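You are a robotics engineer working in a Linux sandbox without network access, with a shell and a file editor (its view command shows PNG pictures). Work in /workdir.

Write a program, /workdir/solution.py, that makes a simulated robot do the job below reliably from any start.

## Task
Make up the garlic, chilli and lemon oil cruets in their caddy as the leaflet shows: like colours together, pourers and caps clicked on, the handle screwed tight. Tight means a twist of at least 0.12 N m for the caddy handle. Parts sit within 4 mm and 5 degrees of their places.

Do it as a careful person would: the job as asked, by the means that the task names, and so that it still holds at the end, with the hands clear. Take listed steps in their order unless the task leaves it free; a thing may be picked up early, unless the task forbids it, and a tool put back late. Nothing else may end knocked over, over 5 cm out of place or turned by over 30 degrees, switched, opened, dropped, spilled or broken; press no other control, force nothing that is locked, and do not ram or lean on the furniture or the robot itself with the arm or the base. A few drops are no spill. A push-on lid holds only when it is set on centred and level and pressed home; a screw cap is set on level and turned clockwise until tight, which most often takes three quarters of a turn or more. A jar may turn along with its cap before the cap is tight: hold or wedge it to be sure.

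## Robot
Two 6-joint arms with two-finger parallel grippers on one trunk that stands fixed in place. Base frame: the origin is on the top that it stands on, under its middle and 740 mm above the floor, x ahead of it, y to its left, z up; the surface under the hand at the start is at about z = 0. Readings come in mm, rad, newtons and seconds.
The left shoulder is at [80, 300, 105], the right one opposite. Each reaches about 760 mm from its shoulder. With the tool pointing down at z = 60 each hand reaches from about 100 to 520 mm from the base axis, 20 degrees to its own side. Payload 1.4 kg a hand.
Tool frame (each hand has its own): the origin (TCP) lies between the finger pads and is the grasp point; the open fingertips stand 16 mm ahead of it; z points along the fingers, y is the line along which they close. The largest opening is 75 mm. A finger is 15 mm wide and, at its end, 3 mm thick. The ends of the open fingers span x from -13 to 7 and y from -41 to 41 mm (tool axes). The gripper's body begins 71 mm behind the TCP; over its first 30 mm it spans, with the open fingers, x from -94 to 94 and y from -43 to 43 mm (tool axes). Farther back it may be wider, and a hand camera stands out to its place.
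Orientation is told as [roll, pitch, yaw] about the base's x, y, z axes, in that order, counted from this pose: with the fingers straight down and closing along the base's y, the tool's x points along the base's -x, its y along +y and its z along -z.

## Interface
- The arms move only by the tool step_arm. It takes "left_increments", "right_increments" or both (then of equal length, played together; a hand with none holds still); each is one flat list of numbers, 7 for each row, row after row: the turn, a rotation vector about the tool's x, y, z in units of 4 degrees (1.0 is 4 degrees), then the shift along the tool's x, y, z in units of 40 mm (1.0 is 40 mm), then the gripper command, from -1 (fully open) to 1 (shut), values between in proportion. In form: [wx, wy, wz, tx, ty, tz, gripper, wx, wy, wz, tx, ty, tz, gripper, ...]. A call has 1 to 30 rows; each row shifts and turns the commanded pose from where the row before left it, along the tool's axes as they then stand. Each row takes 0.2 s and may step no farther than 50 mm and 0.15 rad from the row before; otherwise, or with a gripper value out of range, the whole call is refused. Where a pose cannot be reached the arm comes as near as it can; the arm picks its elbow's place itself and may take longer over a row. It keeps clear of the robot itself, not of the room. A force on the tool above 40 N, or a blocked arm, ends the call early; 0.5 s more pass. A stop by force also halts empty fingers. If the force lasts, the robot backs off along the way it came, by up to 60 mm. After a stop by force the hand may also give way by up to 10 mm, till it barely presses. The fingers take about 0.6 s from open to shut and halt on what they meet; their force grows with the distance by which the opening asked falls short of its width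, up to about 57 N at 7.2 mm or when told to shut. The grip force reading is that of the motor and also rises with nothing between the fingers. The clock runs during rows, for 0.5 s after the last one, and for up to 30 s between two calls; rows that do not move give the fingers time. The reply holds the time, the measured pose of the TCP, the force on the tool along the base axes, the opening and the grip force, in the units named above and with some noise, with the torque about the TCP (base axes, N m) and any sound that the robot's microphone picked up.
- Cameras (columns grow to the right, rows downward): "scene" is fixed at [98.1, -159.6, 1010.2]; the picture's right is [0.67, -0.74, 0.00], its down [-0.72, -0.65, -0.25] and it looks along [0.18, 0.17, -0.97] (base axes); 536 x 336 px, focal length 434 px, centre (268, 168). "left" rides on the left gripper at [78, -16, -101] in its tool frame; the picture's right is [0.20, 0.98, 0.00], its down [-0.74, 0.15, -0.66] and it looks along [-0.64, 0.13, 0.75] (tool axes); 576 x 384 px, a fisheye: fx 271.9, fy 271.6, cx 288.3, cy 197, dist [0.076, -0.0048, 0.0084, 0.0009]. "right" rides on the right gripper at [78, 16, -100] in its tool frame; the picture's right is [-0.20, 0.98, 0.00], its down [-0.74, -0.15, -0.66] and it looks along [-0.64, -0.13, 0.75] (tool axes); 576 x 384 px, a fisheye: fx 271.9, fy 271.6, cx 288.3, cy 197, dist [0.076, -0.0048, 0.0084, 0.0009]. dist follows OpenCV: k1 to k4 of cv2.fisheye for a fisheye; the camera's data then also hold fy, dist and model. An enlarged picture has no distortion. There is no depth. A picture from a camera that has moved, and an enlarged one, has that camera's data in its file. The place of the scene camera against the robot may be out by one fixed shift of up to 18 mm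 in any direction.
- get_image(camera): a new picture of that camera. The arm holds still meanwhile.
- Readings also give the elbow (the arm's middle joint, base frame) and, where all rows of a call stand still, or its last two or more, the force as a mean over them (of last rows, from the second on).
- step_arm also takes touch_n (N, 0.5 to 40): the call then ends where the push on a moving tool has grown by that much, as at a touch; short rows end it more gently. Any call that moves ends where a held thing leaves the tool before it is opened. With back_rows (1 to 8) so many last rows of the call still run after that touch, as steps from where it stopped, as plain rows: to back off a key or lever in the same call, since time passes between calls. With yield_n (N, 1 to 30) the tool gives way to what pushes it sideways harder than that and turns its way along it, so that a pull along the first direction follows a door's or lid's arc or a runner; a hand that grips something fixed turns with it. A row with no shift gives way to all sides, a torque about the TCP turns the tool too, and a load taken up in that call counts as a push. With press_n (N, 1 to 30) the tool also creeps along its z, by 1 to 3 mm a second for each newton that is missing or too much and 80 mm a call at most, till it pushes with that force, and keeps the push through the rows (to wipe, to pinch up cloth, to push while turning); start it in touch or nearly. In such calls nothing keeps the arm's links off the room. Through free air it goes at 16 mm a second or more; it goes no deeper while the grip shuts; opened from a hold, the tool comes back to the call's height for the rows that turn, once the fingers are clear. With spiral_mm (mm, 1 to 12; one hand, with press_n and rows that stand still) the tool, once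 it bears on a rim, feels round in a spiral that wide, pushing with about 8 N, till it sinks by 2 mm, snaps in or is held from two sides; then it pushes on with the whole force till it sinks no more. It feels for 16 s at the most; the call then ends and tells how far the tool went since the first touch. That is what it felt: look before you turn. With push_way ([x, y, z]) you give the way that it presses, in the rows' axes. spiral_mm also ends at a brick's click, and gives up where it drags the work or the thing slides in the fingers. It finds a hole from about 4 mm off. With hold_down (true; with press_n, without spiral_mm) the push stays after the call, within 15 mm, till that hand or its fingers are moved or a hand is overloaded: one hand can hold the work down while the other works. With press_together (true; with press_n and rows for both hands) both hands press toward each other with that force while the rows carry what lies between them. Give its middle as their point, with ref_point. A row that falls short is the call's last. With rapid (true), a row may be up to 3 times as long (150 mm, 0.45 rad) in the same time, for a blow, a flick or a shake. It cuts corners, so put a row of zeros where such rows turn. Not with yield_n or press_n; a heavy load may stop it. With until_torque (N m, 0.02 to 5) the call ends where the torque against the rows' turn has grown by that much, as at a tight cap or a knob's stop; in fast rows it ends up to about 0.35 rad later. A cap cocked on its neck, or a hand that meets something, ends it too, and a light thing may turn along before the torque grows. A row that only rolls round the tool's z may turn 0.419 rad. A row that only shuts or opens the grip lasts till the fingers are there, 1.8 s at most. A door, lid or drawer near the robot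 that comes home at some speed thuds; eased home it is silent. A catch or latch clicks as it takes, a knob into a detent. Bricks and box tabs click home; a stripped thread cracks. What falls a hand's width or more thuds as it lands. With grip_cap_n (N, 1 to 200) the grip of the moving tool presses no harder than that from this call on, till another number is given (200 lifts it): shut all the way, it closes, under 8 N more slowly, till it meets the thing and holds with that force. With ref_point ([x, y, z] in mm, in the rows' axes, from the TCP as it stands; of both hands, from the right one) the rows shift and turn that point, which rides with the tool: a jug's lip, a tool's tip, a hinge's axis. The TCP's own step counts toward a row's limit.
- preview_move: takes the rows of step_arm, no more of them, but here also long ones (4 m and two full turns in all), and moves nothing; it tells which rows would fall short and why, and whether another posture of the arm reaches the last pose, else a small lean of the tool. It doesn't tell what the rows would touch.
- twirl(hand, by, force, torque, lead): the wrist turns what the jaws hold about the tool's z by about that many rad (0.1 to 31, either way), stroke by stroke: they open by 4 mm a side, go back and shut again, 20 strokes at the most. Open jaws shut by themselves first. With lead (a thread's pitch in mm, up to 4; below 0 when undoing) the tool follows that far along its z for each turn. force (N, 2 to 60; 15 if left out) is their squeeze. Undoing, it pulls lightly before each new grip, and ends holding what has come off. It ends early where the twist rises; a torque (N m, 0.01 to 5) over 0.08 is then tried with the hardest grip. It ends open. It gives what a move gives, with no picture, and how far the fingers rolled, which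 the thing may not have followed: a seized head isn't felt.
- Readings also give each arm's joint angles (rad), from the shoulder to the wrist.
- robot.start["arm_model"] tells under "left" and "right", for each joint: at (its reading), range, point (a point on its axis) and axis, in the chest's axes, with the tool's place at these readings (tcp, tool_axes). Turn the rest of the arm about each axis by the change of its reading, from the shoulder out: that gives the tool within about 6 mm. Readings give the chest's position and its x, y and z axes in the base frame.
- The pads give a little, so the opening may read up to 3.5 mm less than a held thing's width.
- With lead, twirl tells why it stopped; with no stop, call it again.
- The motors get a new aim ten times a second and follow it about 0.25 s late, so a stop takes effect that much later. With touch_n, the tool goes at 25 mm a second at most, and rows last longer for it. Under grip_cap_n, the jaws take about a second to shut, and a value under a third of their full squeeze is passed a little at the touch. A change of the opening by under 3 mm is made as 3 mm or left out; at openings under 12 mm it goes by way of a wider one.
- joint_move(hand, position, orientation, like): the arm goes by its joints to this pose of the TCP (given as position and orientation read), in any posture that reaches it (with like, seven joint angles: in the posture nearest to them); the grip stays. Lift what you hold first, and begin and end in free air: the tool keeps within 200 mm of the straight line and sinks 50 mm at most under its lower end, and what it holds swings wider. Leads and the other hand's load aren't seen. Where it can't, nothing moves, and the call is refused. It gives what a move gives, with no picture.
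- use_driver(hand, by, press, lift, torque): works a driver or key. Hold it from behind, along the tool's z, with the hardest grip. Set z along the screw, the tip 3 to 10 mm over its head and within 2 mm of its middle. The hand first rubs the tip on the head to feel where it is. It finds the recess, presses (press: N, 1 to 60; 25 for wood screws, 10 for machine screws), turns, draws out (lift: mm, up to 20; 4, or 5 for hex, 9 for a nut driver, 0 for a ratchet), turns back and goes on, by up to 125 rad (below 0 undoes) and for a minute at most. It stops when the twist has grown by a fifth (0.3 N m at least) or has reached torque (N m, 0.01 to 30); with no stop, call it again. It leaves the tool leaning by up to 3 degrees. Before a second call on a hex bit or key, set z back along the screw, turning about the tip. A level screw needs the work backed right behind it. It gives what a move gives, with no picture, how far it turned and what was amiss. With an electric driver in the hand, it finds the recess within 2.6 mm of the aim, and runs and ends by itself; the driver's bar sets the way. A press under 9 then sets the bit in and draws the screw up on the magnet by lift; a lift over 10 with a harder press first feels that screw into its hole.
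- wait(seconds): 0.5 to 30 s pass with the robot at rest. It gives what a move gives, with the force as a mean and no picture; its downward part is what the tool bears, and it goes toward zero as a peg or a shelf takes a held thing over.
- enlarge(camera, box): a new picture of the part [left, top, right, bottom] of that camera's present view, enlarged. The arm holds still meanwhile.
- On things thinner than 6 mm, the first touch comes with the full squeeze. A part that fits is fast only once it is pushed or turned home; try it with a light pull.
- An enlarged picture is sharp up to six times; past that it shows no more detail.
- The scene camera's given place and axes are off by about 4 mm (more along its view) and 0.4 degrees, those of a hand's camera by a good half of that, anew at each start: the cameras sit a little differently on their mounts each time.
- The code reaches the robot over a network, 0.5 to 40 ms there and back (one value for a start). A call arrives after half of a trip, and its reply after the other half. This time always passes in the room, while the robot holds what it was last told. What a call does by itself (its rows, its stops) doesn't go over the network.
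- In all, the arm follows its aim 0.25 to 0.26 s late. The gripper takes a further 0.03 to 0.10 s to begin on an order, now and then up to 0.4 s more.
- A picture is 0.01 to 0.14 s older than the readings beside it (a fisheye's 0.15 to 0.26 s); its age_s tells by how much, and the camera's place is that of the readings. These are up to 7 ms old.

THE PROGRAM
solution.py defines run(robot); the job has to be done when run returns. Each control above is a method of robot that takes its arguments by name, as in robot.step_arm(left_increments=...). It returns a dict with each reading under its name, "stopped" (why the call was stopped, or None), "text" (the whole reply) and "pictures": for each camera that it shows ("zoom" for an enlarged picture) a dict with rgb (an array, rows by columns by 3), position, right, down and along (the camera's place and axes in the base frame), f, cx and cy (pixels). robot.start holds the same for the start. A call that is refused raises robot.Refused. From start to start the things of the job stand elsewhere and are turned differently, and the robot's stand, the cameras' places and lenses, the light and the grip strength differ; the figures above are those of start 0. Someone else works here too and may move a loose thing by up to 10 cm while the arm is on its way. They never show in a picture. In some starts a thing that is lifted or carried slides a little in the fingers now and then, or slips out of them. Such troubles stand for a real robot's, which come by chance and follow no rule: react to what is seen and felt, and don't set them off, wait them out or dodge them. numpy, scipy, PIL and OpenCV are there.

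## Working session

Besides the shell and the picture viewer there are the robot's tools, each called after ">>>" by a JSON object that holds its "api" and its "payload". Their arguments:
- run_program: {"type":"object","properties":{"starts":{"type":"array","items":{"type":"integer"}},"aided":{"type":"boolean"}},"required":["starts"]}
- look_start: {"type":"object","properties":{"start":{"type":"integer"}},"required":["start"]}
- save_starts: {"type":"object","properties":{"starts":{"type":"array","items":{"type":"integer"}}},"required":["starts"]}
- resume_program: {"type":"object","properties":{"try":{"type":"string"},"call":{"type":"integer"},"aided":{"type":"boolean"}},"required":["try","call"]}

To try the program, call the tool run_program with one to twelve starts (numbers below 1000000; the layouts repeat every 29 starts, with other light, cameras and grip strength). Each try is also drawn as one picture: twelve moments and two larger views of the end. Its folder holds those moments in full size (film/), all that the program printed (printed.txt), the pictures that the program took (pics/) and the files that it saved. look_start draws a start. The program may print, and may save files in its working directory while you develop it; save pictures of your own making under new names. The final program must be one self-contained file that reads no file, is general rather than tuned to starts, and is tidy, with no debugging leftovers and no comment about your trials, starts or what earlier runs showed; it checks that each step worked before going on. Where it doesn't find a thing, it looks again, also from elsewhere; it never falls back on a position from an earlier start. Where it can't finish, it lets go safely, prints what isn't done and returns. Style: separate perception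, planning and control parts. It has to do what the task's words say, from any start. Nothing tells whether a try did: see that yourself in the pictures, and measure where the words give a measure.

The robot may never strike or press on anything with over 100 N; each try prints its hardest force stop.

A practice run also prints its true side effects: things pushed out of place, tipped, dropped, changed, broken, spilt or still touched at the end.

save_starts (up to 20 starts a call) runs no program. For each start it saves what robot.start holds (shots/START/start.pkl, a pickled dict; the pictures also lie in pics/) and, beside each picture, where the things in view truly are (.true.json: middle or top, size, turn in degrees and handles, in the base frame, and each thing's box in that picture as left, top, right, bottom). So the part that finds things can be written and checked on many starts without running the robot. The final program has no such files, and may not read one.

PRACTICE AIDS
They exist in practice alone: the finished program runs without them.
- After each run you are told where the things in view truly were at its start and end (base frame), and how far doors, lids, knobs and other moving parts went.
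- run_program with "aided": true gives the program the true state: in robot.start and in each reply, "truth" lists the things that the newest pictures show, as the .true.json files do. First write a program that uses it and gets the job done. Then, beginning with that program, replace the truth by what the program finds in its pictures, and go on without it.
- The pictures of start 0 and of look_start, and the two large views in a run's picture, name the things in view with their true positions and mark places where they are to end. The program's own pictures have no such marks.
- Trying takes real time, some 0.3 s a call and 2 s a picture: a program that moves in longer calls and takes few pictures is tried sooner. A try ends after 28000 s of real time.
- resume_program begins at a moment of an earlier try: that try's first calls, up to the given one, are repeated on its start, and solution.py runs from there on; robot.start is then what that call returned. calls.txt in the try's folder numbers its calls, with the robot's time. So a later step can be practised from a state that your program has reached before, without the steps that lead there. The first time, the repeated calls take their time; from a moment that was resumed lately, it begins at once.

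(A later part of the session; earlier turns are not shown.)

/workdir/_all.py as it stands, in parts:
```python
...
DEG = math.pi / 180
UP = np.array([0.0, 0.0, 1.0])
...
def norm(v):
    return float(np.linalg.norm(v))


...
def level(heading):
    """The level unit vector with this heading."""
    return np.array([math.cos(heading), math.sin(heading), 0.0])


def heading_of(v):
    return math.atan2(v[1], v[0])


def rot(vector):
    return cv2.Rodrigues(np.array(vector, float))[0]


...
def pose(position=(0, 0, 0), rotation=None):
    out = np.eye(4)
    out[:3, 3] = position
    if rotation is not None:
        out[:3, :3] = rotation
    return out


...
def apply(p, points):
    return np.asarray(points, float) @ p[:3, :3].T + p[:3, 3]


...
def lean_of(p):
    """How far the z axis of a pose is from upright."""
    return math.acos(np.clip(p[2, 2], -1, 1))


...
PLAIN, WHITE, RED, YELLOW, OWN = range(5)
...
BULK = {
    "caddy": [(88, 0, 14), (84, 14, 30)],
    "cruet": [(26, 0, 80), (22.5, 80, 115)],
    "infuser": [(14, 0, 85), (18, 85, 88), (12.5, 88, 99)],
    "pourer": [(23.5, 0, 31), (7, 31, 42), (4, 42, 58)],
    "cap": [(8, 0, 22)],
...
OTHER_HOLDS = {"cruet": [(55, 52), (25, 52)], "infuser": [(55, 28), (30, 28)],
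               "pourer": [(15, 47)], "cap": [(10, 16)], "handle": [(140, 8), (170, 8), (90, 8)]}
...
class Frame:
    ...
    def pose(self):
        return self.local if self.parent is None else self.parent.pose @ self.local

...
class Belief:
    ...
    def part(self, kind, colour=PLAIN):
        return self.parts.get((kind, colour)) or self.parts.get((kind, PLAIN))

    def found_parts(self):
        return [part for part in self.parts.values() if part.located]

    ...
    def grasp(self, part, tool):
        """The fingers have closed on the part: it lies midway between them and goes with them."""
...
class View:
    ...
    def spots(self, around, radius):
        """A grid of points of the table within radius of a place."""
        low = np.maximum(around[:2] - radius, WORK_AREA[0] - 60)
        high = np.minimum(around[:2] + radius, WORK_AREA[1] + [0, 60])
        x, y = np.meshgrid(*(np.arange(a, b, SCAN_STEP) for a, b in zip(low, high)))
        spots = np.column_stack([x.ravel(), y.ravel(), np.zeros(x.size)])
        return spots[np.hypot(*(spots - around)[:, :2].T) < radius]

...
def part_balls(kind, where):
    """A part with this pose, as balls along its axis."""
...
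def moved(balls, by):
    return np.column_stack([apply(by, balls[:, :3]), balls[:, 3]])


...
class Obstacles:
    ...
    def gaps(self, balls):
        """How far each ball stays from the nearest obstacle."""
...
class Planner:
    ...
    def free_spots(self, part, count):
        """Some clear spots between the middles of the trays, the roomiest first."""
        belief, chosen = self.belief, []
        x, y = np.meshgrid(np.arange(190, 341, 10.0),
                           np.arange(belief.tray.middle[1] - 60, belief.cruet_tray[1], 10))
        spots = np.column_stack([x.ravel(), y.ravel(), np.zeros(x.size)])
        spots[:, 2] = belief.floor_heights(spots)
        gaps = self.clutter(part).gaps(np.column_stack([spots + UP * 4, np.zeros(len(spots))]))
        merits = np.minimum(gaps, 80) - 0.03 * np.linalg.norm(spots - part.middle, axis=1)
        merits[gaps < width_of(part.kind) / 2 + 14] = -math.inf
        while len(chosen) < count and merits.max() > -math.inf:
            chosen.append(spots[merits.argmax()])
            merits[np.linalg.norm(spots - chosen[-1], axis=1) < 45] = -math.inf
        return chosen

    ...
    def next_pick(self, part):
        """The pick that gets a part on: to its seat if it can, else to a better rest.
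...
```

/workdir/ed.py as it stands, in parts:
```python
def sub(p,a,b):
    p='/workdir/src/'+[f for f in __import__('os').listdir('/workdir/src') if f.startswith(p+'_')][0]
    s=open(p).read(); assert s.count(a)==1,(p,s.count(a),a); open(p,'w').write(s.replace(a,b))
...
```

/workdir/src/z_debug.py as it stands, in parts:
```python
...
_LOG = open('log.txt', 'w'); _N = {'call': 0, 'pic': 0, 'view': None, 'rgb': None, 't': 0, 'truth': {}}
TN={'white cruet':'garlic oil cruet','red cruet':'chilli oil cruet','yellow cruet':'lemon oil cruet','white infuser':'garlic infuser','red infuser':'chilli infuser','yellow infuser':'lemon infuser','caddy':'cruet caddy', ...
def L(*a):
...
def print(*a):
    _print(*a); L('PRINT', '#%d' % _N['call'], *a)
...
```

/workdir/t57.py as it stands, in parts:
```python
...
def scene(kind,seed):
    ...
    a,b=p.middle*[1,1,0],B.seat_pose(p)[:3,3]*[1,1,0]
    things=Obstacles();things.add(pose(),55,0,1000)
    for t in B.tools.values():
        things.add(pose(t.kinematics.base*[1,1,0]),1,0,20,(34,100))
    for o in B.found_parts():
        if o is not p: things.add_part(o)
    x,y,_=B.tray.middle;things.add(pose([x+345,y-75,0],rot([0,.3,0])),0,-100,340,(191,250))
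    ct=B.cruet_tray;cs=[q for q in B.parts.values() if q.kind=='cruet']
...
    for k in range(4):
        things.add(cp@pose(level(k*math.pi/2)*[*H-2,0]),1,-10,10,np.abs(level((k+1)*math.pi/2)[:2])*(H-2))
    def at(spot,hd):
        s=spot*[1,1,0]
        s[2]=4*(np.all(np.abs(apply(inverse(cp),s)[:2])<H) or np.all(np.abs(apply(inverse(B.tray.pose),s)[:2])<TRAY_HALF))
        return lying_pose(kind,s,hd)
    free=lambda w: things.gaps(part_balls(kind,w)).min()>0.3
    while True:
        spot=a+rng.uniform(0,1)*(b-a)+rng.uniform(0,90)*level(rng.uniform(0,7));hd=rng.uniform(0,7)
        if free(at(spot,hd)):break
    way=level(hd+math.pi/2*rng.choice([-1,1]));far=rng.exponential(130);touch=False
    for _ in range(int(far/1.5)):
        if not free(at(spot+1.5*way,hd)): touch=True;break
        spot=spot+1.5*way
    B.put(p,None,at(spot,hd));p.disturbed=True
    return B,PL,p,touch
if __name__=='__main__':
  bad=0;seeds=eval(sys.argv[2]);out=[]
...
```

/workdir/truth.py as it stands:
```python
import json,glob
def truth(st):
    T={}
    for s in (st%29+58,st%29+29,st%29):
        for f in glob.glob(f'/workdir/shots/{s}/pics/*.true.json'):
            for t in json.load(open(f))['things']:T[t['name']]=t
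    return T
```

```bash
cd /workdir && python3 - <<'E'
import re
s=open('t57.py').read()
s=s.replace("""h=(truth(seed%29)['cruet tray']['yaw']+90)*DEG;cp=pose(np.array(truth(seed%29)['cruet tray']['centre'])*[1,1,0],rot(UP*h));H=np.array([115,100.])""",
"""T=truth(seed%29);u=np.array(T['chilli oil cruet']['centre'])-T['garlic oil cruet']['centre'];h=heading_of(u)
    cp=pose(np.array(T['garlic oil cruet']['centre'])*[1,1,0],rot(UP*h))@pose([62,48,0]);H=np.array([115,100.])""")
open('t57.py','w').write(s)
from truth import truth
import numpy as np
for st in (0,11,12,13):
    T=truth(st)
    if 'cruet tray' in T:
        g=np.array(T['garlic oil cruet']['centre']);u=np.array(T['chilli oil cruet']['centre'])-g;h=np.arctan2(u[1],u[0]);R=np.array([[np.cos(h),np.sin(h)],[-np.sin(h),np.cos(h)]])
        print(st,[ (n,(R@(np.array(T[n]['centre'])-g)[:2]).round()) for n in ('cruet tray','chilli oil cruet','lemon oil cruet','caddy handle')],T['cruet tray'])
E
```

```text
0 [('cruet tray', array([62., 48.])), ('chilli oil cruet', array([112.,  -0.])), ('lemon oil cruet', array([22., 99.])), ('caddy handle', array([127.,  99.]))] {'name': 'cruet tray', 'centre': [338.0, 386.0, 13.0], 'size': [200.0, 230.0, 26.0], 'yaw': -89.0, 'tilt': 0, 'foot_top_z': [0.0, 26.0], 'box': [251, -12, 505, 217]}
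11 [('cruet tray', array([62., 48.])), ('chilli oil cruet', array([111.,  -0.])), ('lemon oil cruet', array([21., 97.])), ('caddy handle', array([127.,  98.]))] {'name': 'cruet tray', 'centre': [313.0, 377.0, 13.0], 'size': [200.0, 230.0, 26.0], 'yaw': -95.0, 'tilt': 0, 'foot_top_z': [0.0, 26.0], 'box': [247, -145, 598, 199]}
12 [('cruet tray', array([62., 48.])), ('chilli oil cruet', array([112.,   0.])), ('lemon oil cruet', array([22., 98.])), ('caddy handle', array([127.,  98.]))] {'name': 'cruet tray', 'centre': [328.0, 376.0, 13.0], 'size': [200.0, 230.0, 26.0], 'yaw': -101.0, 'tilt': 0, 'foot_top_z': [0.0, 26.0], 'box': [235, -144, 592, 199]}
13 [('cruet tray', array([62., 48.])), ('chilli oil cruet', array([112.,   0.])), ('lemon oil cruet', array([22., 98.])), ('caddy handle', array([127.,  98.]))] {'name': 'cruet tray', 'centre': [324.0, 390.0, 13.0], 'size': [200.0, 230.0, 26.0], 'yaw': -90.0, 'tilt': 0, 'foot_top_z': [0.0, 26.0], 'box': [279, -145, 614, 180]}
```

```bash
cd /workdir && cat src/d_eyes.py
```

```text
# ======================================================================
# Perception: following and finding the parts in pictures
# ======================================================================

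SEEN, HIDDEN, MISSING = "seen", "hidden", "missing"
WORK_AREA = np.array([(90.0, -640.0), (480.0, 560.0)])
SCAN_STEP = 3.0
NUDGES = np.array(list(itertools.product((-3, 0, 3), (-3, 0, 3), (0,))))
# Doubts of a guessed pose: of its height (mm), its lean and its heading (degrees).
STANDING, TURNED, SETTLED, FALLEN = (0.3, 0.2, 0), (0.3, 0.2, 20), (2, 3, 10), (6, 12, 12)


class Sighting(namedtuple("Sighting", "fit share rates breadth")):
    """A part's fit, the share of it in sight, its rates, and how widely it was sought."""

    @property
    def merit(self):
        return self.fit.matched - 0.003 * self.fit.surprise

    @property
    def convinces(self):
        """The wider the search, the more of the part has to match."""
        wide = ramp(self.breadth, 1, 4)
        return (self.fit.matched > 0.5 + 0.15 * wide and self.share > 0.15 + 0.15 * wide
                and self.fit.surprise < 25)

    @property
    def is_plain(self):
        """Whether it would do for a thing that shows only a few straight edges."""
        return self.merit > 0.85 and self.share > 0.55

    @property
    def identifies(self):
        """Whether it would do for a part that might be anywhere."""
        return self.merit > 0.63 and self.fit.tinted > 0.35 and self.share > 0.5

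    @property
    def likeness(self):
        return self.merit * min(1, self.fit.tinted + 0.3) * self.share ** 0.25


class View:
    """A picture of a hand's camera, held against the belief."""

    def __init__(self, belief, tool, picture):
        self.belief, self.tool, self.picture = belief, tool, picture

    # ---- what should be in sight

    def in_sight(self, points, skip=None):
        """Which points (camera frame) are in the picture and behind no thing but skip."""
        camera = self.tool.camera
        clear = self.picture.holds(self.picture.project(points)) & (points[:, 2] > 10)
        rays, camera_pose = unit(points), camera.pose
        for tool in self.belief.tools.values():
            into = inverse(tool.pose) @ camera_pose
            clear[clear] = ~gripper_hides(tool.opening, into[:3, 3], apply(into, points[clear]))
        for other in self.belief.found_parts():
            if other is skip:
                continue
            into = inverse(other.pose) @ camera_pose
            middle = apply(inverse(camera_pose), other.middle)
            size = math.hypot(height_of(other.kind), width_of(other.kind)) / 2
            near = clear & (middle @ middle - (rays @ middle) ** 2 < size ** 2)
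            if other.kind == "tray":
                clear &= ~rim_hides(into[:3, 3], apply(into, points))
            elif near.any():
                clear[near] = ~thing_hides(other.kind, into[:3, 3], apply(into, points[near]), 0.3)
        return clear

    def outline(self, part, seen_pose):
        """The part's outline that is in sight, and what share of the whole that is."""
        eye = inverse(seen_pose)[:3, 3]
        spacing = np.clip(3 * norm(eye) / self.picture.focal[0],
                          *np.array([0.04, 0.15]) * width_of(part.kind))
        whole = own_outline(part.kind, part.colour, eye, spacing)
        outline = subset(whole, self.in_sight(apply(seen_pose, whole.points), part))
        return outline, outline.trust.sum() / whole.trust.sum()

    def colour_shown(self, part, seen_pose=None):
        """The colour of what is taken for a part; PLAIN if too little of that faces the camera."""
        if part.colour == PLAIN:
            return PLAIN
        if seen_pose is None:
            seen_pose = inverse(self.tool.camera.pose) @ part.pose
        points, normals, areas = coloured_faces(part.kind)
        eye, seen = inverse(seen_pose)[:3, 3], apply(seen_pose, points)
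        areas = areas * ((unit(eye - points) * normals).sum(axis=1) > 0.4)
        areas *= self.in_sight(seen, part) & ~thing_hides(part.kind, eye, points, 1.5)
        if areas.sum() < 0.08:
            return PLAIN
        tints = areas @ sample(self.picture.maps(0.7)[0], self.picture.project(seen)[None])[0]
        vivid = max((RED, YELLOW), key=lambda colour: tints[colour])
        return vivid if tints[vivid] > 0.3 * areas.sum() else WHITE

    def bore_shown(self, part, seen_pose):
        """How plainly a cap shows its bore, from -1 to 1; 0 if that should not be in sight."""
        facing = unit(inverse(seen_pose)[:3, 3])[2] < -0.3
        rings = [radius * level(angle) for radius in np.arange(2.4, 4.9, 0.6)
                 for angle in np.arange(0, 360, 4) * DEG]
        seen = apply(seen_pose, rings)
        if (part.kind != "cap" or not facing or self.in_sight(seen, part).mean() < 0.8
                or norm(self.picture.pixel_rates(seen[:1])) < 5):
            return 0.0
        shades = sample(self.picture.image, self.picture.project(seen)[None]).reshape(5, 10, -1)
        contrasts = np.ptp(np.log(shades.mean(axis=2) + 6), axis=0)
        return 2 * ramp(np.percentile(contrasts, 30), 0.14, 0.3) - 1

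    def likeness(self, part, sighting):
        """Seen end on, the two ends of a cap differ by little but its bore."""
        return sighting.likeness + 0.2 * self.bore_shown(part, sighting.fit.pose)

    # ---- following

    def fit(self, part, search=True):
        """Draws the part's outline onto the picture, near where it is believed to be."""
        seen_pose, rates = self.belief.relation(part, self.tool.camera)
        spread = self.belief.spread(rates)
        outline, share = self.outline(part, seen_pose)
        if share < 0.15 or len(outline.points) < 14:
            return None
        starts, slack, breadth = [seen_pose], SCAN_STEP + 2, 0.0
        if search:
            starts, slack, breadth = likely_starts(self.picture, seen_pose, outline, spread)
        sightings = [self.fit_from(part, seen_pose, spread, start, slack) for start in starts]
        sightings = [Sighting(*each, rates, breadth) for each in sightings if each]
        return max(sightings, key=lambda each: each.merit, default=None)

    def fit_from(self, part, seen_pose, spread, start, slack):
        """The fit that a search from the pose start ends in, and the share of it in sight."""
        for _ in range(3):
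            outline, share = self.outline(part, start)
            if share < 0.15 or len(outline.points) < 14:
                return None
            fit = fit_outline(self.picture, seen_pose, outline, spread, start, slack)
            moved = apply(fit.pose, outline.points) - apply(start, outline.points)
            if np.abs(moved).max() < 1.5:
                break
            start, slack = fit.pose, 1.5
        return fit, share

    def follow(self, part):
        """Corrects the belief by the part's look; tells whether it was seen, hidden or missing."""
        sighting = self.fit(part)
        if sighting is None:
            return HIDDEN
        if sighting.merit < 0.7:
            before = self.belief.covariance.copy()
            self.doubt(part)
            wider = self.fit(part)
            if (wider and (wider.is_plain if part.kind == "tray" else wider.convinces)
                    and (wider.merit > sighting.merit + 0.1 or not sighting.convinces)):
                sighting = wider
            else:
                self.belief.covariance = before
        if not sighting.convinces:
            return MISSING if sighting.share > 0.4 and sighting.merit < 0.5 else HIDDEN
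        self.belief.learn(sighting.rates, sighting.fit.information, sighting.fit.pull)
        return SEEN

    def doubt(self, part):
        """Allows that the part has been nudged, or has slid in the fingers."""
        if part.seated:
            self.doubt(part.parent)
        elif part.held:
            pinch = self.belief.tools[part.parent.side].pose @ pose(UP * 8)
            self.belief.loosen(part, (4, 0.2, 4), (0.5, 6, 0.5), pinch)
        elif part.parent is not None:
            self.belief.loosen(part, (1.5, 1.5, 3), (2, 2, 0))
        elif part.kind in ("infuser", "handle") and part.upright:
            self.belief.loosen(part, (4, 4, 0.5), (3, 3, 0))
        elif part.upright:
            self.belief.loosen(part, (5, 5, 0), (0, 0, 4))
        else:
            self.belief.loosen(part, (5, 5, 1), (1, 1, 4), pose(part.middle))

    def follow_fingers(self):
        """Corrects the camera's mount by the look of the fingers."""
        seen_pose, rates = self.belief.relation(self.tool, self.tool.camera)
        spread, outline = self.belief.spread(rates), finger_outline(self.tool.opening)
        starts, slack, _ = likely_starts(self.picture, seen_pose, outline, spread)
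        fit = fit_outline(self.picture, seen_pose, outline, spread, starts[0], slack)
        if fit.matched > 0.7 and fit.surprise < 25:
            self.belief.learn(rates, fit.information, fit.pull)
            return True
        return False

    # ---- finding

    def spots(self, around, radius):
        """A grid of points of the table within radius of a place."""
        low = np.maximum(around[:2] - radius, WORK_AREA[0] - 60)
        high = np.minimum(around[:2] + radius, WORK_AREA[1] + [0, 60])
        x, y = np.meshgrid(*(np.arange(a, b, SCAN_STEP) for a, b in zip(low, high)))
        spots = np.column_stack([x.ravel(), y.ravel(), np.zeros(x.size)])
        return spots[np.hypot(*(spots - around)[:, :2].T) < radius]

    def promising(self, kind, colour, rest, spots):
        """Which shifts of the pose rest put a thing's coloured piece on its colour."""
        lathe, to_camera = SHAPES[kind][0], inverse(self.tool.camera.pose)
        radius, height = 0.85 * lathe.profile[:, 0].max(), np.median(lathe.profile[:, 1])
        probes = np.array([radius * level(k * math.pi / 4) + UP * height for k in range(8)])
        points = apply(to_camera @ rest, probes) + (spots @ to_camera[:3, :3].T)[:, None]
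        uv = self.picture.project(points)
        inside = (self.picture.holds(uv) & (points[..., 2] > 10)).sum(axis=1) >= 5
        if colour == PLAIN or not inside.any():
            return inside
        tints = self.picture.maps(1.4)[0]
        values = np.concatenate([sample(tints, chunk)[..., colour]
                                 for chunk in np.array_split(uv[inside], 1 + len(uv) // 30000)])
        inside[inside] = np.sort(values, axis=1)[:, -4:].mean(axis=1) > 0.4
        return inside

    def scan(self, kind, colour, rest, spots, pieces=None):
        """The best few matches of a thing in the pose rest, shifted to each spot: (score, pose)."""
        spots = spots[self.promising(kind, colour, rest, spots)]
        to_camera, scores = inverse(self.tool.camera.pose), np.zeros(len(spots))
        tiles = np.floor(spots[:, :2] / 60) @ [1000, 1]
        for tile in np.unique(tiles):
            chosen = tiles == tile
            middle = spots[chosen].mean(axis=0)
            seen_pose = to_camera @ shifted(rest, middle)
            outline = own_outline(kind, colour, inverse(seen_pose)[:3, 3], 2.5, pieces)
            outline = subset(outline, slice(None, None, 1 + len(outline.points) // 70))
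            scores[chosen] = shift_scores(self.picture, seen_pose, outline,
                                          (spots[chosen] - middle) @ to_camera[:3, :3].T, SCAN_STEP)
        best = []
        while len(best) < 4 and len(scores) and scores.max() > 0.2:
            spot = spots[scores.argmax()]
            best.append((scores.max(), shifted(rest, spot)))
            scores[np.linalg.norm(spots - spot, axis=1) < 12] = 0
        return best

    def caddy_guesses(self, spots):
        """Poses of the caddy: a vivid ring is found first, then the turn about that ring."""
        to_camera, guesses = inverse(self.tool.camera.pose), []
        for colour in (RED, YELLOW):
            for _, ring in self.scan("ring", colour, pose(UP * CADDY_FLOOR), spots)[:2]:
                for turn in np.arange(0, 360, 6) * DEG:
                    guess = ring @ pose(rotation=rot(UP * turn)) @ pose(-ring_place(colour))
                    seen_pose = to_camera @ guess
                    outline = joined([lathe_outline(lathe, inverse(seen_pose)[:3, 3], 8)
                                      for lathe in SHAPES["caddy"][2:]])
                    scores = shift_scores(self.picture, seen_pose, outline,
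                                          NUDGES @ to_camera[:3, :3].T, 5)
                    guesses.append((scores.max(), shifted(guess, NUDGES[scores.argmax()])))
        return guesses

    def heads(self, part, spots):
        """The best few places for the head of a fallen part, whichever way it points."""
        kind, matches, heads = part.kind, [], []
        for heading, lean in directions(36, not part.disturbed):
            rest = leaning_pose(kind, np.zeros(3), heading, lean)
            rest = shifted(rest, apply(rest, head_of(kind)) * [-1, -1, 0])
            matches += self.scan(kind, part.colour, rest, spots, pieces=1)
        eye = self.tool.camera.pose[:3, 3]
        for _, guess in sorted(matches, key=lambda match: -match[0]):
            ray = unit(apply(guess, head_of(kind)) - eye)
            if all(norm(ray - other) > 0.04 for other in heads) and self.is_open(part, guess):
                heads.append(ray)
        return heads[:4]

    def fallen_guesses(self, part, spots):
        """Poses of a fallen part: its head is found first, then the way it points from there."""
        guesses = []
        for ray in self.heads(part, spots):
            ways = directions(80 + int(height_of(part.kind) ** 2 / 40), not part.disturbed)
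            matches = [self.pointing(part, ray, heading, lean) for heading, lean in ways]
            kept = []
            for score, guess in sorted(matches, key=lambda match: -match[0]):
                if len(kept) < 6 and all(guess[:3, 2] @ other[:3, 2] < 0.96 for _, other in kept):
                    kept.append((score, guess))
            guesses += kept
        return guesses

    def pointing(self, part, ray, heading, lean):
        """How well a part matches that points this way, with its head on a ray: (score, pose)."""
        camera, kind = self.tool.camera.pose, part.kind
        guess = leaning_pose(kind, UP * TRAY_FLOOR / 2, heading, lean)
        to_head = apply(guess, head_of(kind)) - camera[:3, 3]
        seen_pose = inverse(camera) @ shifted(guess, ray * to_head[2] / ray[2] - to_head)
        outline = own_outline(kind, part.colour, inverse(seen_pose)[:3, 3], 2 + height_of(kind) / 30)
        outline = subset(outline._replace(trust=0 * outline.trust + 1), outline.outward.any(axis=1))
        scores = shift_scores(self.picture, seen_pose, outline, NUDGES, 2.5)
        return scores.max(), camera @ shifted(seen_pose, NUDGES[scores.argmax()])

    def is_open(self, part, guess):
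        """Whether what is seen at the head of a part in this pose is not the head of another."""
        eye = self.tool.camera.pose[:3, 3]
        far = eye + unit(apply(guess, head_of(part.kind)) - eye) * 2000
        for other in self.belief.found_parts():
            if other.kind in HANDLING and other.colour == part.colour != PLAIN:
                into = inverse(other.pose)
                if lathe_hides(SHAPES[other.kind][0], apply(into, eye), apply(into, [far]), 0)[0]:
                    return False
        return True

    def has_room(self, part, guess):
        """Whether a part could be there without running into a thing that has been found."""
        things = Obstacles()
        things.add(pose(), 55, 0, 1000)
        for other in self.belief.found_parts():
            if other.kind in ("caddy", *HANDLING):
                things.add_part(other)
        core = np.array([(*apply(guess, UP * z), 0.3 * radius) for radius, foot, top in BULK[part.kind]
                         for z in np.linspace(foot, top, 5)[1:-1]])
        return things.gaps(core).min() > 0

    def suppose(self, part, guess, doubt):
        """Takes a part to be about in this pose, with a doubt of its height, lean and heading."""
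        self.belief.put(part, None, guess)
        height, lean, heading = doubt
        self.belief.loosen(part, (60, 60, height), (lean, lean, heading), pose(part.middle))

    def try_out(self, part, guess, doubt):
        """The sighting of a part that is about in this pose; the belief stays as it is."""
        before = part.parent, part.local, self.belief.covariance.copy()
        self.suppose(part, guess, doubt)
        sighting = self.fit(part, search=False)
        part.parent, part.local, self.belief.covariance = before
        return sighting

    def adopt(self, part, guess, doubt):
        """Takes a part to be about in this pose, and corrects that by its look."""
        self.suppose(part, guess, doubt)
        sighting = self.fit(part, search=False)
        self.belief.learn(sighting.rates, sighting.fit.information, sighting.fit.pull)

    def guesses(self, part, around, radius):
        """Likely poses of a part, each with its doubt, in groups from the likeliest on."""
        def best(matches, count):
            ranked = [guess for _, guess in sorted(matches, key=lambda match: -match[0])]
            return [guess for guess in ranked
                    if self.has_room(part, guess) and self.is_open(part, guess)][:count]

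        spots, last = self.spots(around, radius), part.pose
        if part.kind == "caddy":
            yield [(last, TURNED)] * part.known
            yield [(guess, TURNED) for guess in best(self.caddy_guesses(spots), 5)]
            return
        yield [(last, SETTLED), (end_for_end(part.kind, last), SETTLED)] * part.known
        spots[:, 2] = TRAY_FLOOR / 2 if part.disturbed else TRAY_FLOOR
        yield [(guess, SETTLED if part.disturbed else STANDING)
               for guess in best(self.scan(part.kind, part.colour, pose(), spots), 5)]
        if part.disturbed and self.belief.seat_of(part)[0].located:
            seat, entry = self.belief.seat_pose(part), HANDLING[part.kind].entry
            if norm((seat[:3, 3] - around)[:2]) < 40:
                yield [(shifted(seat, UP * rise), SETTLED) for rise in (0, 4, min(entry, 12))]
        if part.disturbed or part.kind == "cap":
            spots[:, 2] = 0
            yield [(guess, FALLEN if part.disturbed else SETTLED)
                   for guess in best(self.fallen_guesses(part, spots), 24)]

    def best_guess(self, part, around, radius):
        """The likeliest pose of a part within radius of a place: (likeness, pose, doubt) or None.

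        A pose counts for less the farther off it is, if the part has fallen over in it,
        and if it would have to be propped up.
        """
        best = None
        for group in self.guesses(part, around, radius):
            for guess, doubt in group:
                sighting = self.try_out(part, guess, doubt)
                if not (sighting and sighting.identifies
                        and self.colour_shown(part, sighting.fit.pose) == part.colour):
                    continue
                where = self.tool.camera.pose @ sighting.fit.pose
                off = norm((apply(where, UP * height_of(part.kind) / 2) - around)[:2])
                likeness = (self.likeness(part, sighting) - 0.04 * (lean_of(where) > 25 * DEG)
                            - 0.06 * math.sin(2 * lean_of(where)) ** 2
                            - 0.1 * (off / max(radius, 150)) ** 2)
                if best is None or likeness > best[0]:
                    best = likeness, guess, doubt
            if best and best[0] > 0.82:
                break
        return best

    def find(self, part, around, radius, least):
        """Looks for a part, of at least this likeness, near a place; tells whether it is found."""
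        best = self.best_guess(part, around, radius)
        if best and best[0] > least:
            self.adopt(part, *best[1:])
            part.found = True
        return part.found

    def reconsider(self, part):
        """Takes a loose part to lie otherwise, if that matches much better; tells whether so."""
        as_is, before = self.try_out(part, part.pose, SETTLED), part.pose
        part.found = False
        best = self.best_guess(part, part.middle, 15 + height_of(part.kind) / 2)
        part.found = True
        if not best or as_is and best[0] < self.likeness(part, as_is) + 0.05:
            return False
        self.adopt(part, *best[1:])
        return steps_in(before, spun_like(before, part.pose), 6, 15 * DEG) > 1
```

```bash
cd /workdir && cat > t58.py <<'E'
"""top views of scenes: t58.py kind seeds"""
from t57 import *
def draw(B,p,title,extra=()):
    S=0.62;im=np.full((420,640,3),235,np.uint8)
    def px(v): return (int(330-v[1]*S*1.0+30),int(380-v[0]*S))
    def hull(pts,col,fill=True):
        h=cv2.convexHull(np.array([px(v) for v in pts]))
        cv2.fillPoly(im,[h],col) if fill else None
        cv2.polylines(im,[h],True,(0,0,0),1)
    hull(apply(B.tray.pose,[(a*115,b*120,0) for a in(-1,1) for b in(-1,1)]),(200,200,200))
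    if hasattr(B,'cp'): hull(apply(B.cp,[(a*115,b*100,0) for a in(-1,1) for b in(-1,1)]),(200,200,200))
    for t in B.tools.values(): hull([t.kinematics.base+[a*34,b*100,0] for a in(-1,1) for b in(-1,1)],(90,90,90))
    cv2.circle(im,px((0,0)),int(55*S),(90,90,90),-1)
    for q in sorted(B.found_parts(),key=lambda q:(q is p,q.top)):
        if q.kind=='tray':continue
        col={PLAIN:(60,100,150),WHITE:(255,255,255),RED:(60,60,230),YELLOW:(40,220,240)}[q.colour]
        for r,f,t in BULK[q.kind]:
            hull(apply(q.pose,[r*level(k*math.pi/8)+UP*z for k in range(16) for z in(f,t)]),(90,220,90) if q is p else col)
    for pts,col in extra: hull(pts,col,False)
    cv2.putText(im,title,(5,15),0,.5,(0,0,0),1)
    return im[30:400,20:620] if not title else im
if __name__=='__main__':
    ims=[]
    for seed in eval(sys.argv[2]):
        B,PL,p,touch=scene(sys.argv[1],seed);ims.append(draw(B,p,'%d %s'%(seed,p.name)))
    while len(ims)%3: ims.append(ims[0]*0)
    cv2.imwrite('m.png',np.vstack([np.hstack(ims[i:i+3]) for i in range(0,len(ims),3)]))
E
sed -i 's/    B.put(p,None,at(spot,hd));p.disturbed=True/    B.put(p,None,at(spot,hd));p.disturbed=True;B.cp=cp/' t57.py
export OMP_NUM_THREADS=1; (timeout 500 python3 t57.py cruet "range(18,80)" > /tmp/a.log 2>&1 &) ; python3 t58.py cruet "[0,4,6,8,9,16]"
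```

```text
(no output)
```

View /workdir/m.png

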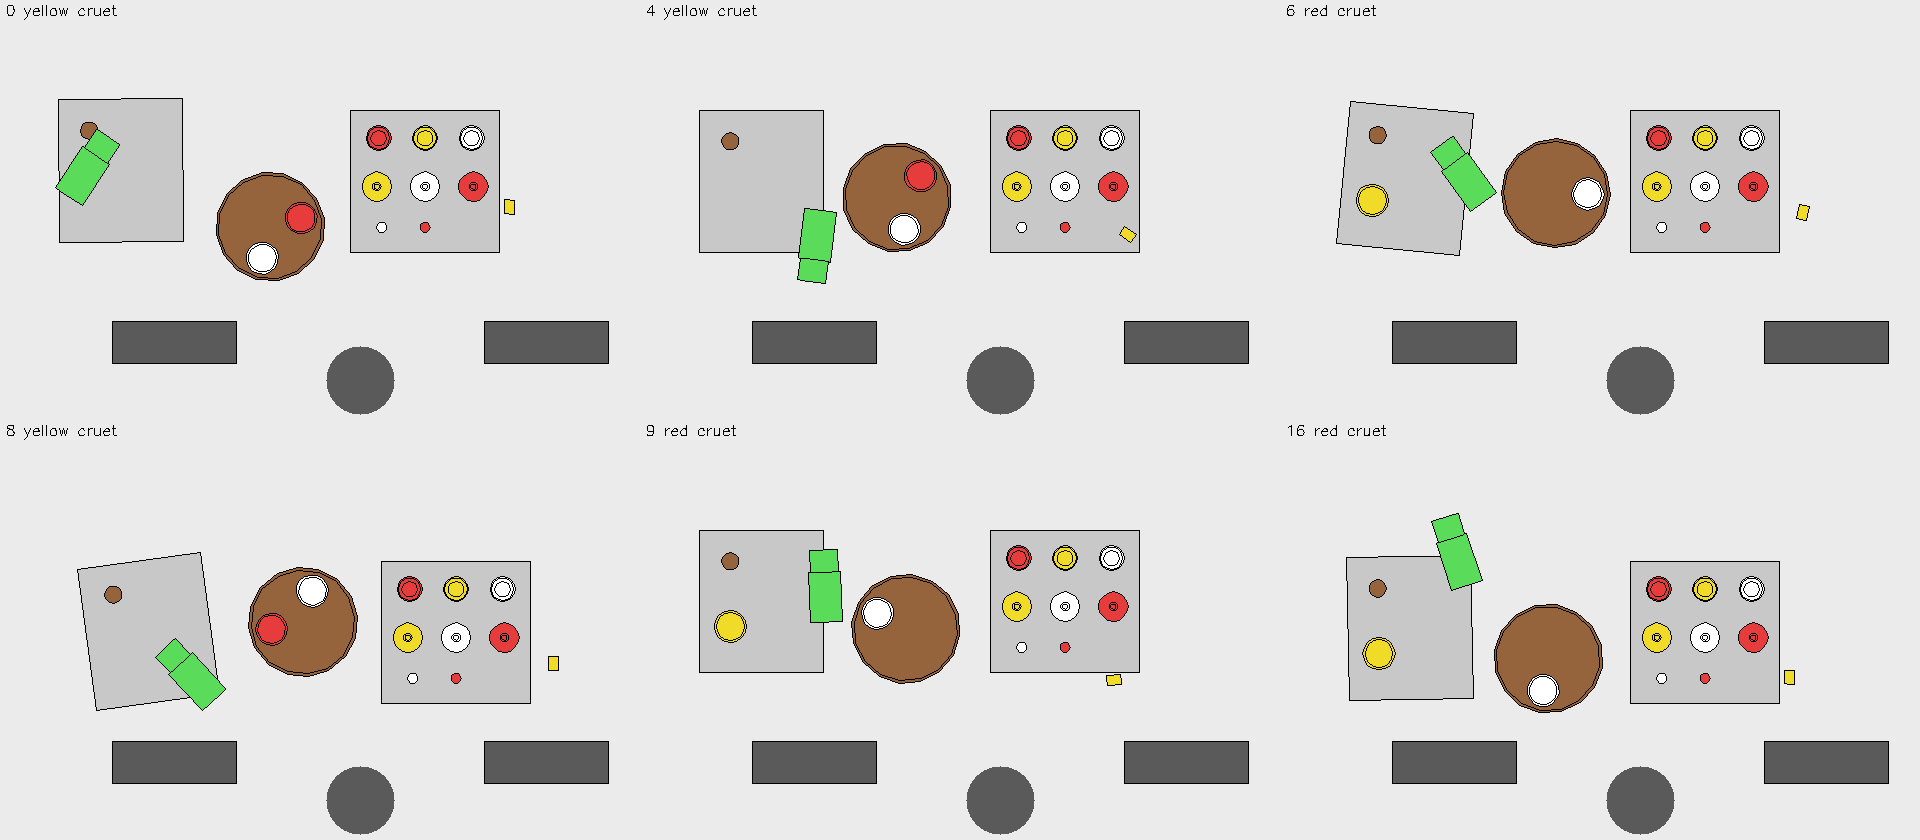

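```bash
cd /workdir && cp -r src src_bak10 && pkill -f t57.py; cat /tmp/a.log; cat ed.py; python3 - <<'E'
from ed import *
s=open('t57.py').read()
s=s.replace("free=lambda w: things.gaps(part_balls(kind,w)).min()>0.3",
"dense=np.array([(*(r*level(k*math.pi/12)+UP*z),0) for r,f,t in BULK[kind] for z in np.linspace(f,t,2+int((t-f)/2)) for k in range(24)])\n    free=lambda w: things.gaps(moved(dense,w)).min()>0.3")
open('t57.py','w').write(s)
sub('e','''        """Some clear spots between the middles of the trays, the roomiest first."""
        belief, chosen = self.belief, []
        x, y = np.meshgrid(np.arange(190, 341, 10.0),''','''        """Some clear spots between the middles of the trays, the roomiest and handiest first."""
        belief, chosen = self.belief, []
        x, y = np.meshgrid(np.arange(130, 481, 10.0),''')
sub('e','''        merits = np.minimum(gaps, 80) - 0.03 * np.linalg.norm(spots - part.middle, axis=1)
''','''        merits = (np.minimum(gaps, 80) - 0.03 * np.linalg.norm(spots - part.middle, axis=1)
                  - 0.5 * np.maximum(0, np.abs(spots[:, 0] - 265) - 75))
''')
E
export OMP_NUM_THREADS=1; (timeout 560 python3 t57.py cruet "range(0,40)" > /tmp/a.log 2>&1 &) ; timeout 560 python3 t57.py cruet "range(40,80)" > /tmp/b.log 2>&1; sleep 10; cat /tmp/a.log /tmp/b.log
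```

```text
21 white cruet [188. 310.] h177 T 4s NONE
25 red cruet [310. 247.] h1  1s NONE
30 white cruet [264. 263.] h174 T 4s l c8.8 gap0 rests None
def sub(p,a,b):
    p='/workdir/src/'+[f for f in __import__('os').listdir('/workdir/src') if f.startswith(p+'_')][0]
    s=open(p).read(); assert s.count(a)==1,(p,s.count(a),a); open(p,'w').write(s.replace(a,b))
def cut(p,a,b,new):
    p='/workdir/src/'+[f for f in __import__('os').listdir('/workdir/src') if f.startswith(p+'_')][0]
    s=open(p).read(); i=s.index(a); j=s.index(b,i+1) if b else len(s); open(p,'w').write(s[:i]+new+s[j:])
11 white cruet [261. 372.] h-167 T 12s NONE
16 red cruet [276. 381.] h23 T 9s NONE
23 white cruet [230. 317.] h-28 T 10s NONE
cruet bad 3 of 40 Counter({'d': 22, 'l': 15, '-': 3})
42 white cruet [279. 387.] h4 T 8s l c12.0 gap0 rests 90
49 white cruet [310. 392.] h-156 T 12s NONE
58 red cruet [341. 401.] h-149 T 10s NONE
60 white cruet [226. 265.] h-22 T 11s NONE
62 red cruet [336. 390.] h8 T 13s l c9.8 gap0 rests 90
cruet bad 3 of 40 Counter({'d': 22, 'l': 15, '-': 3})
```

```bash
cd /workdir && python3 t58.py cruet "[11,16,23,49,58,60]"; export OMP_NUM_THREADS=1; (timeout 900 python3 t57.py infuser "range(0,40)" > /tmp/a.log 2>&1 &) ; (timeout 900 python3 t57.py pourer "range(0,40)" > /tmp/b.log 2>&1 &)
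```

```text
(no output)
```

View /workdir/m.png

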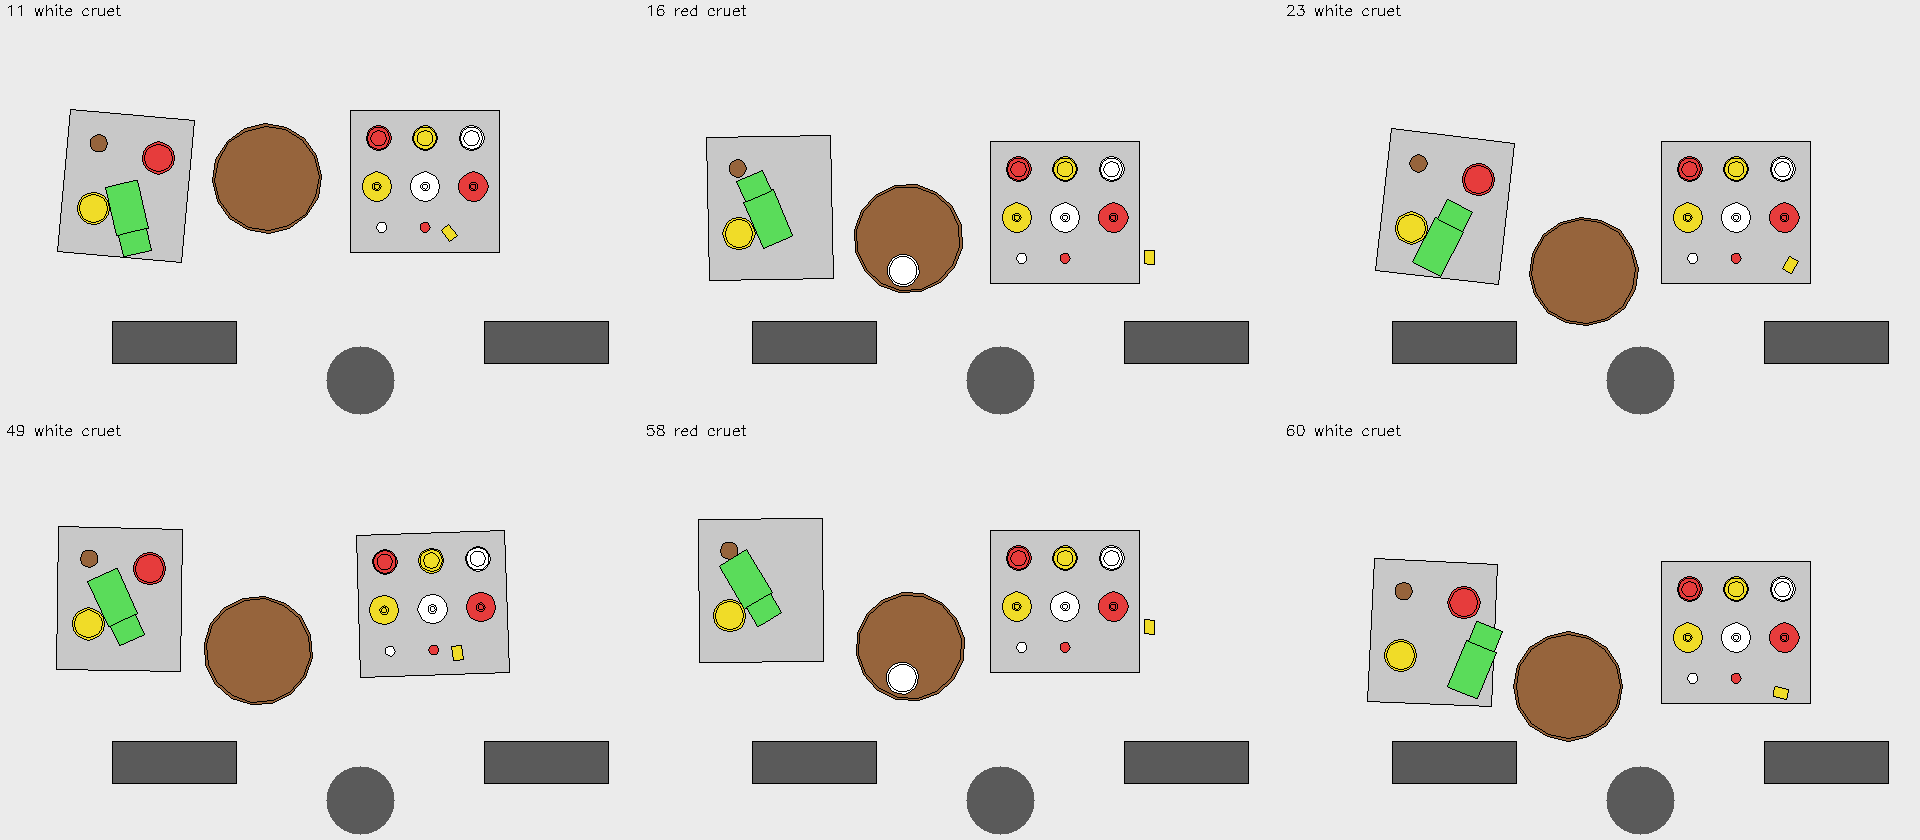

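```bash
cd /workdir && sleep 420; cat /tmp/a.log /tmp/b.log
```

```text
7 yellow infuser [294. -49.] h8 T 23s r c16.4 gap0 rests 87
8 yellow infuser [340.   1.] h32 T 29s l c7.1 gap0 rests None
12 red infuser [373.  63.] h-145 T 25s r c12.9 gap0 rests 87
13 yellow infuser [372.  82.] h17 T 17s r c14.3 gap0 rests 87
14 white infuser [338. -14.] h-0 T 26s NONE
15 yellow infuser [369.  48.] h-23 T 17s r c12.5 gap0 rests 87
2 yellow pourer [266.  42.] h-119 T 35s r c13.8 gap0 rests 0
6 red pourer [316. -75.] h4 T 32s r c15.9 gap0 rests 0
11 white pourer [279. -62.] h142 T 39s r c12.1 gap0 rests 0
28 red pourer [ 57. -72.] h77  28s NONE
30 white pourer [317.  50.] h-137 T 55s r c12.8 gap0 rests 0
```

```bash
cd /workdir && cat >> t54.py <<'E'
print('--- with neck')
OTHER_HOLDS['cruet'].append((101.5,44))
t=time.time();k=P.next_pick(p);print(k and (k.side,k.cost,k.gap,k.width,k.grasp[:3,3],lean_of(k.grasp)/DEG),time.time()-t)
E
OMP_NUM_THREADS=1 python3 t54.py | tail -3; cat /tmp/a.log /tmp/b.log | tail -22; cat exp_drop.py
```

```text
None 25.861753463745117
--- with neck
('left', np.float64(0.8132971571850275), 3.0, 44, array([-8.12,  2.96, 98.18]), 75.18084693441509) 12.121345281600952
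7 yellow infuser [294. -49.] h8 T 23s r c16.4 gap0 rests 87
8 yellow infuser [340.   1.] h32 T 29s l c7.1 gap0 rests None
12 red infuser [373.  63.] h-145 T 25s r c12.9 gap0 rests 87
13 yellow infuser [372.  82.] h17 T 17s r c14.3 gap0 rests 87
14 white infuser [338. -14.] h-0 T 26s NONE
15 yellow infuser [369.  48.] h-23 T 17s r c12.5 gap0 rests 87
27 white infuser [347. -51.] h-81 T 36s NONE
2 yellow pourer [266.  42.] h-119 T 35s r c13.8 gap0 rests 0
6 red pourer [316. -75.] h4 T 32s r c15.9 gap0 rests 0
11 white pourer [279. -62.] h142 T 39s r c12.1 gap0 rests 0
28 red pourer [ 57. -72.] h77  28s NONE
30 white pourer [317.  50.] h-137 T 55s r c12.8 gap0 rests 0
# practice harness: lets parts fall, to exercise the recovery
_DROPPED = set(); _carry = Job.carry
def _drop_carry(job, part):
    if part.name in _DROPPED or not any(k in part.name for k in CFG.get('drops', [])): return _carry(job, part)
    _DROPPED.add(part.name); arm = job.use(part.parent.side)
    rng = np.random.default_rng(int(abs(part.middle[0]) * 1000) + CFG.get('seed', 0))
    far = rng.uniform(*CFG.get('far', [0, 110]))
    goal = job.room(arm.side).joints(job.placing(arm, part).way[-1])[0]
    route = job.room(arm.side).path(goal, arm.tool.opening); chain = arm.tool.kinematics.chain
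    q = arm.tool.joints; pts = []; gone = 0
    for b in route:
        a = q; 
        for s in np.linspace(0, 1, 41)[1:]:
            n = a + s * (b - a); gone += norm(chain(n)[0][:3, 3] - chain(q)[0][:3, 3]); q = n
            if gone > far: break
        pts.append(q)
        if gone > far: break
    arm.follow(pts); asked = arm.asked
    L('DROP', part.name, 'from', part.pose[:3, 3].round(), 'lean %.0f' % (lean_of(part.pose) / DEG))
    arm.set_opening(min(75, part.grip + 14)); arm.set_opening(asked)
    raise Setback('test drop of the ' + part.name)
Job.carry = _drop_carry
```

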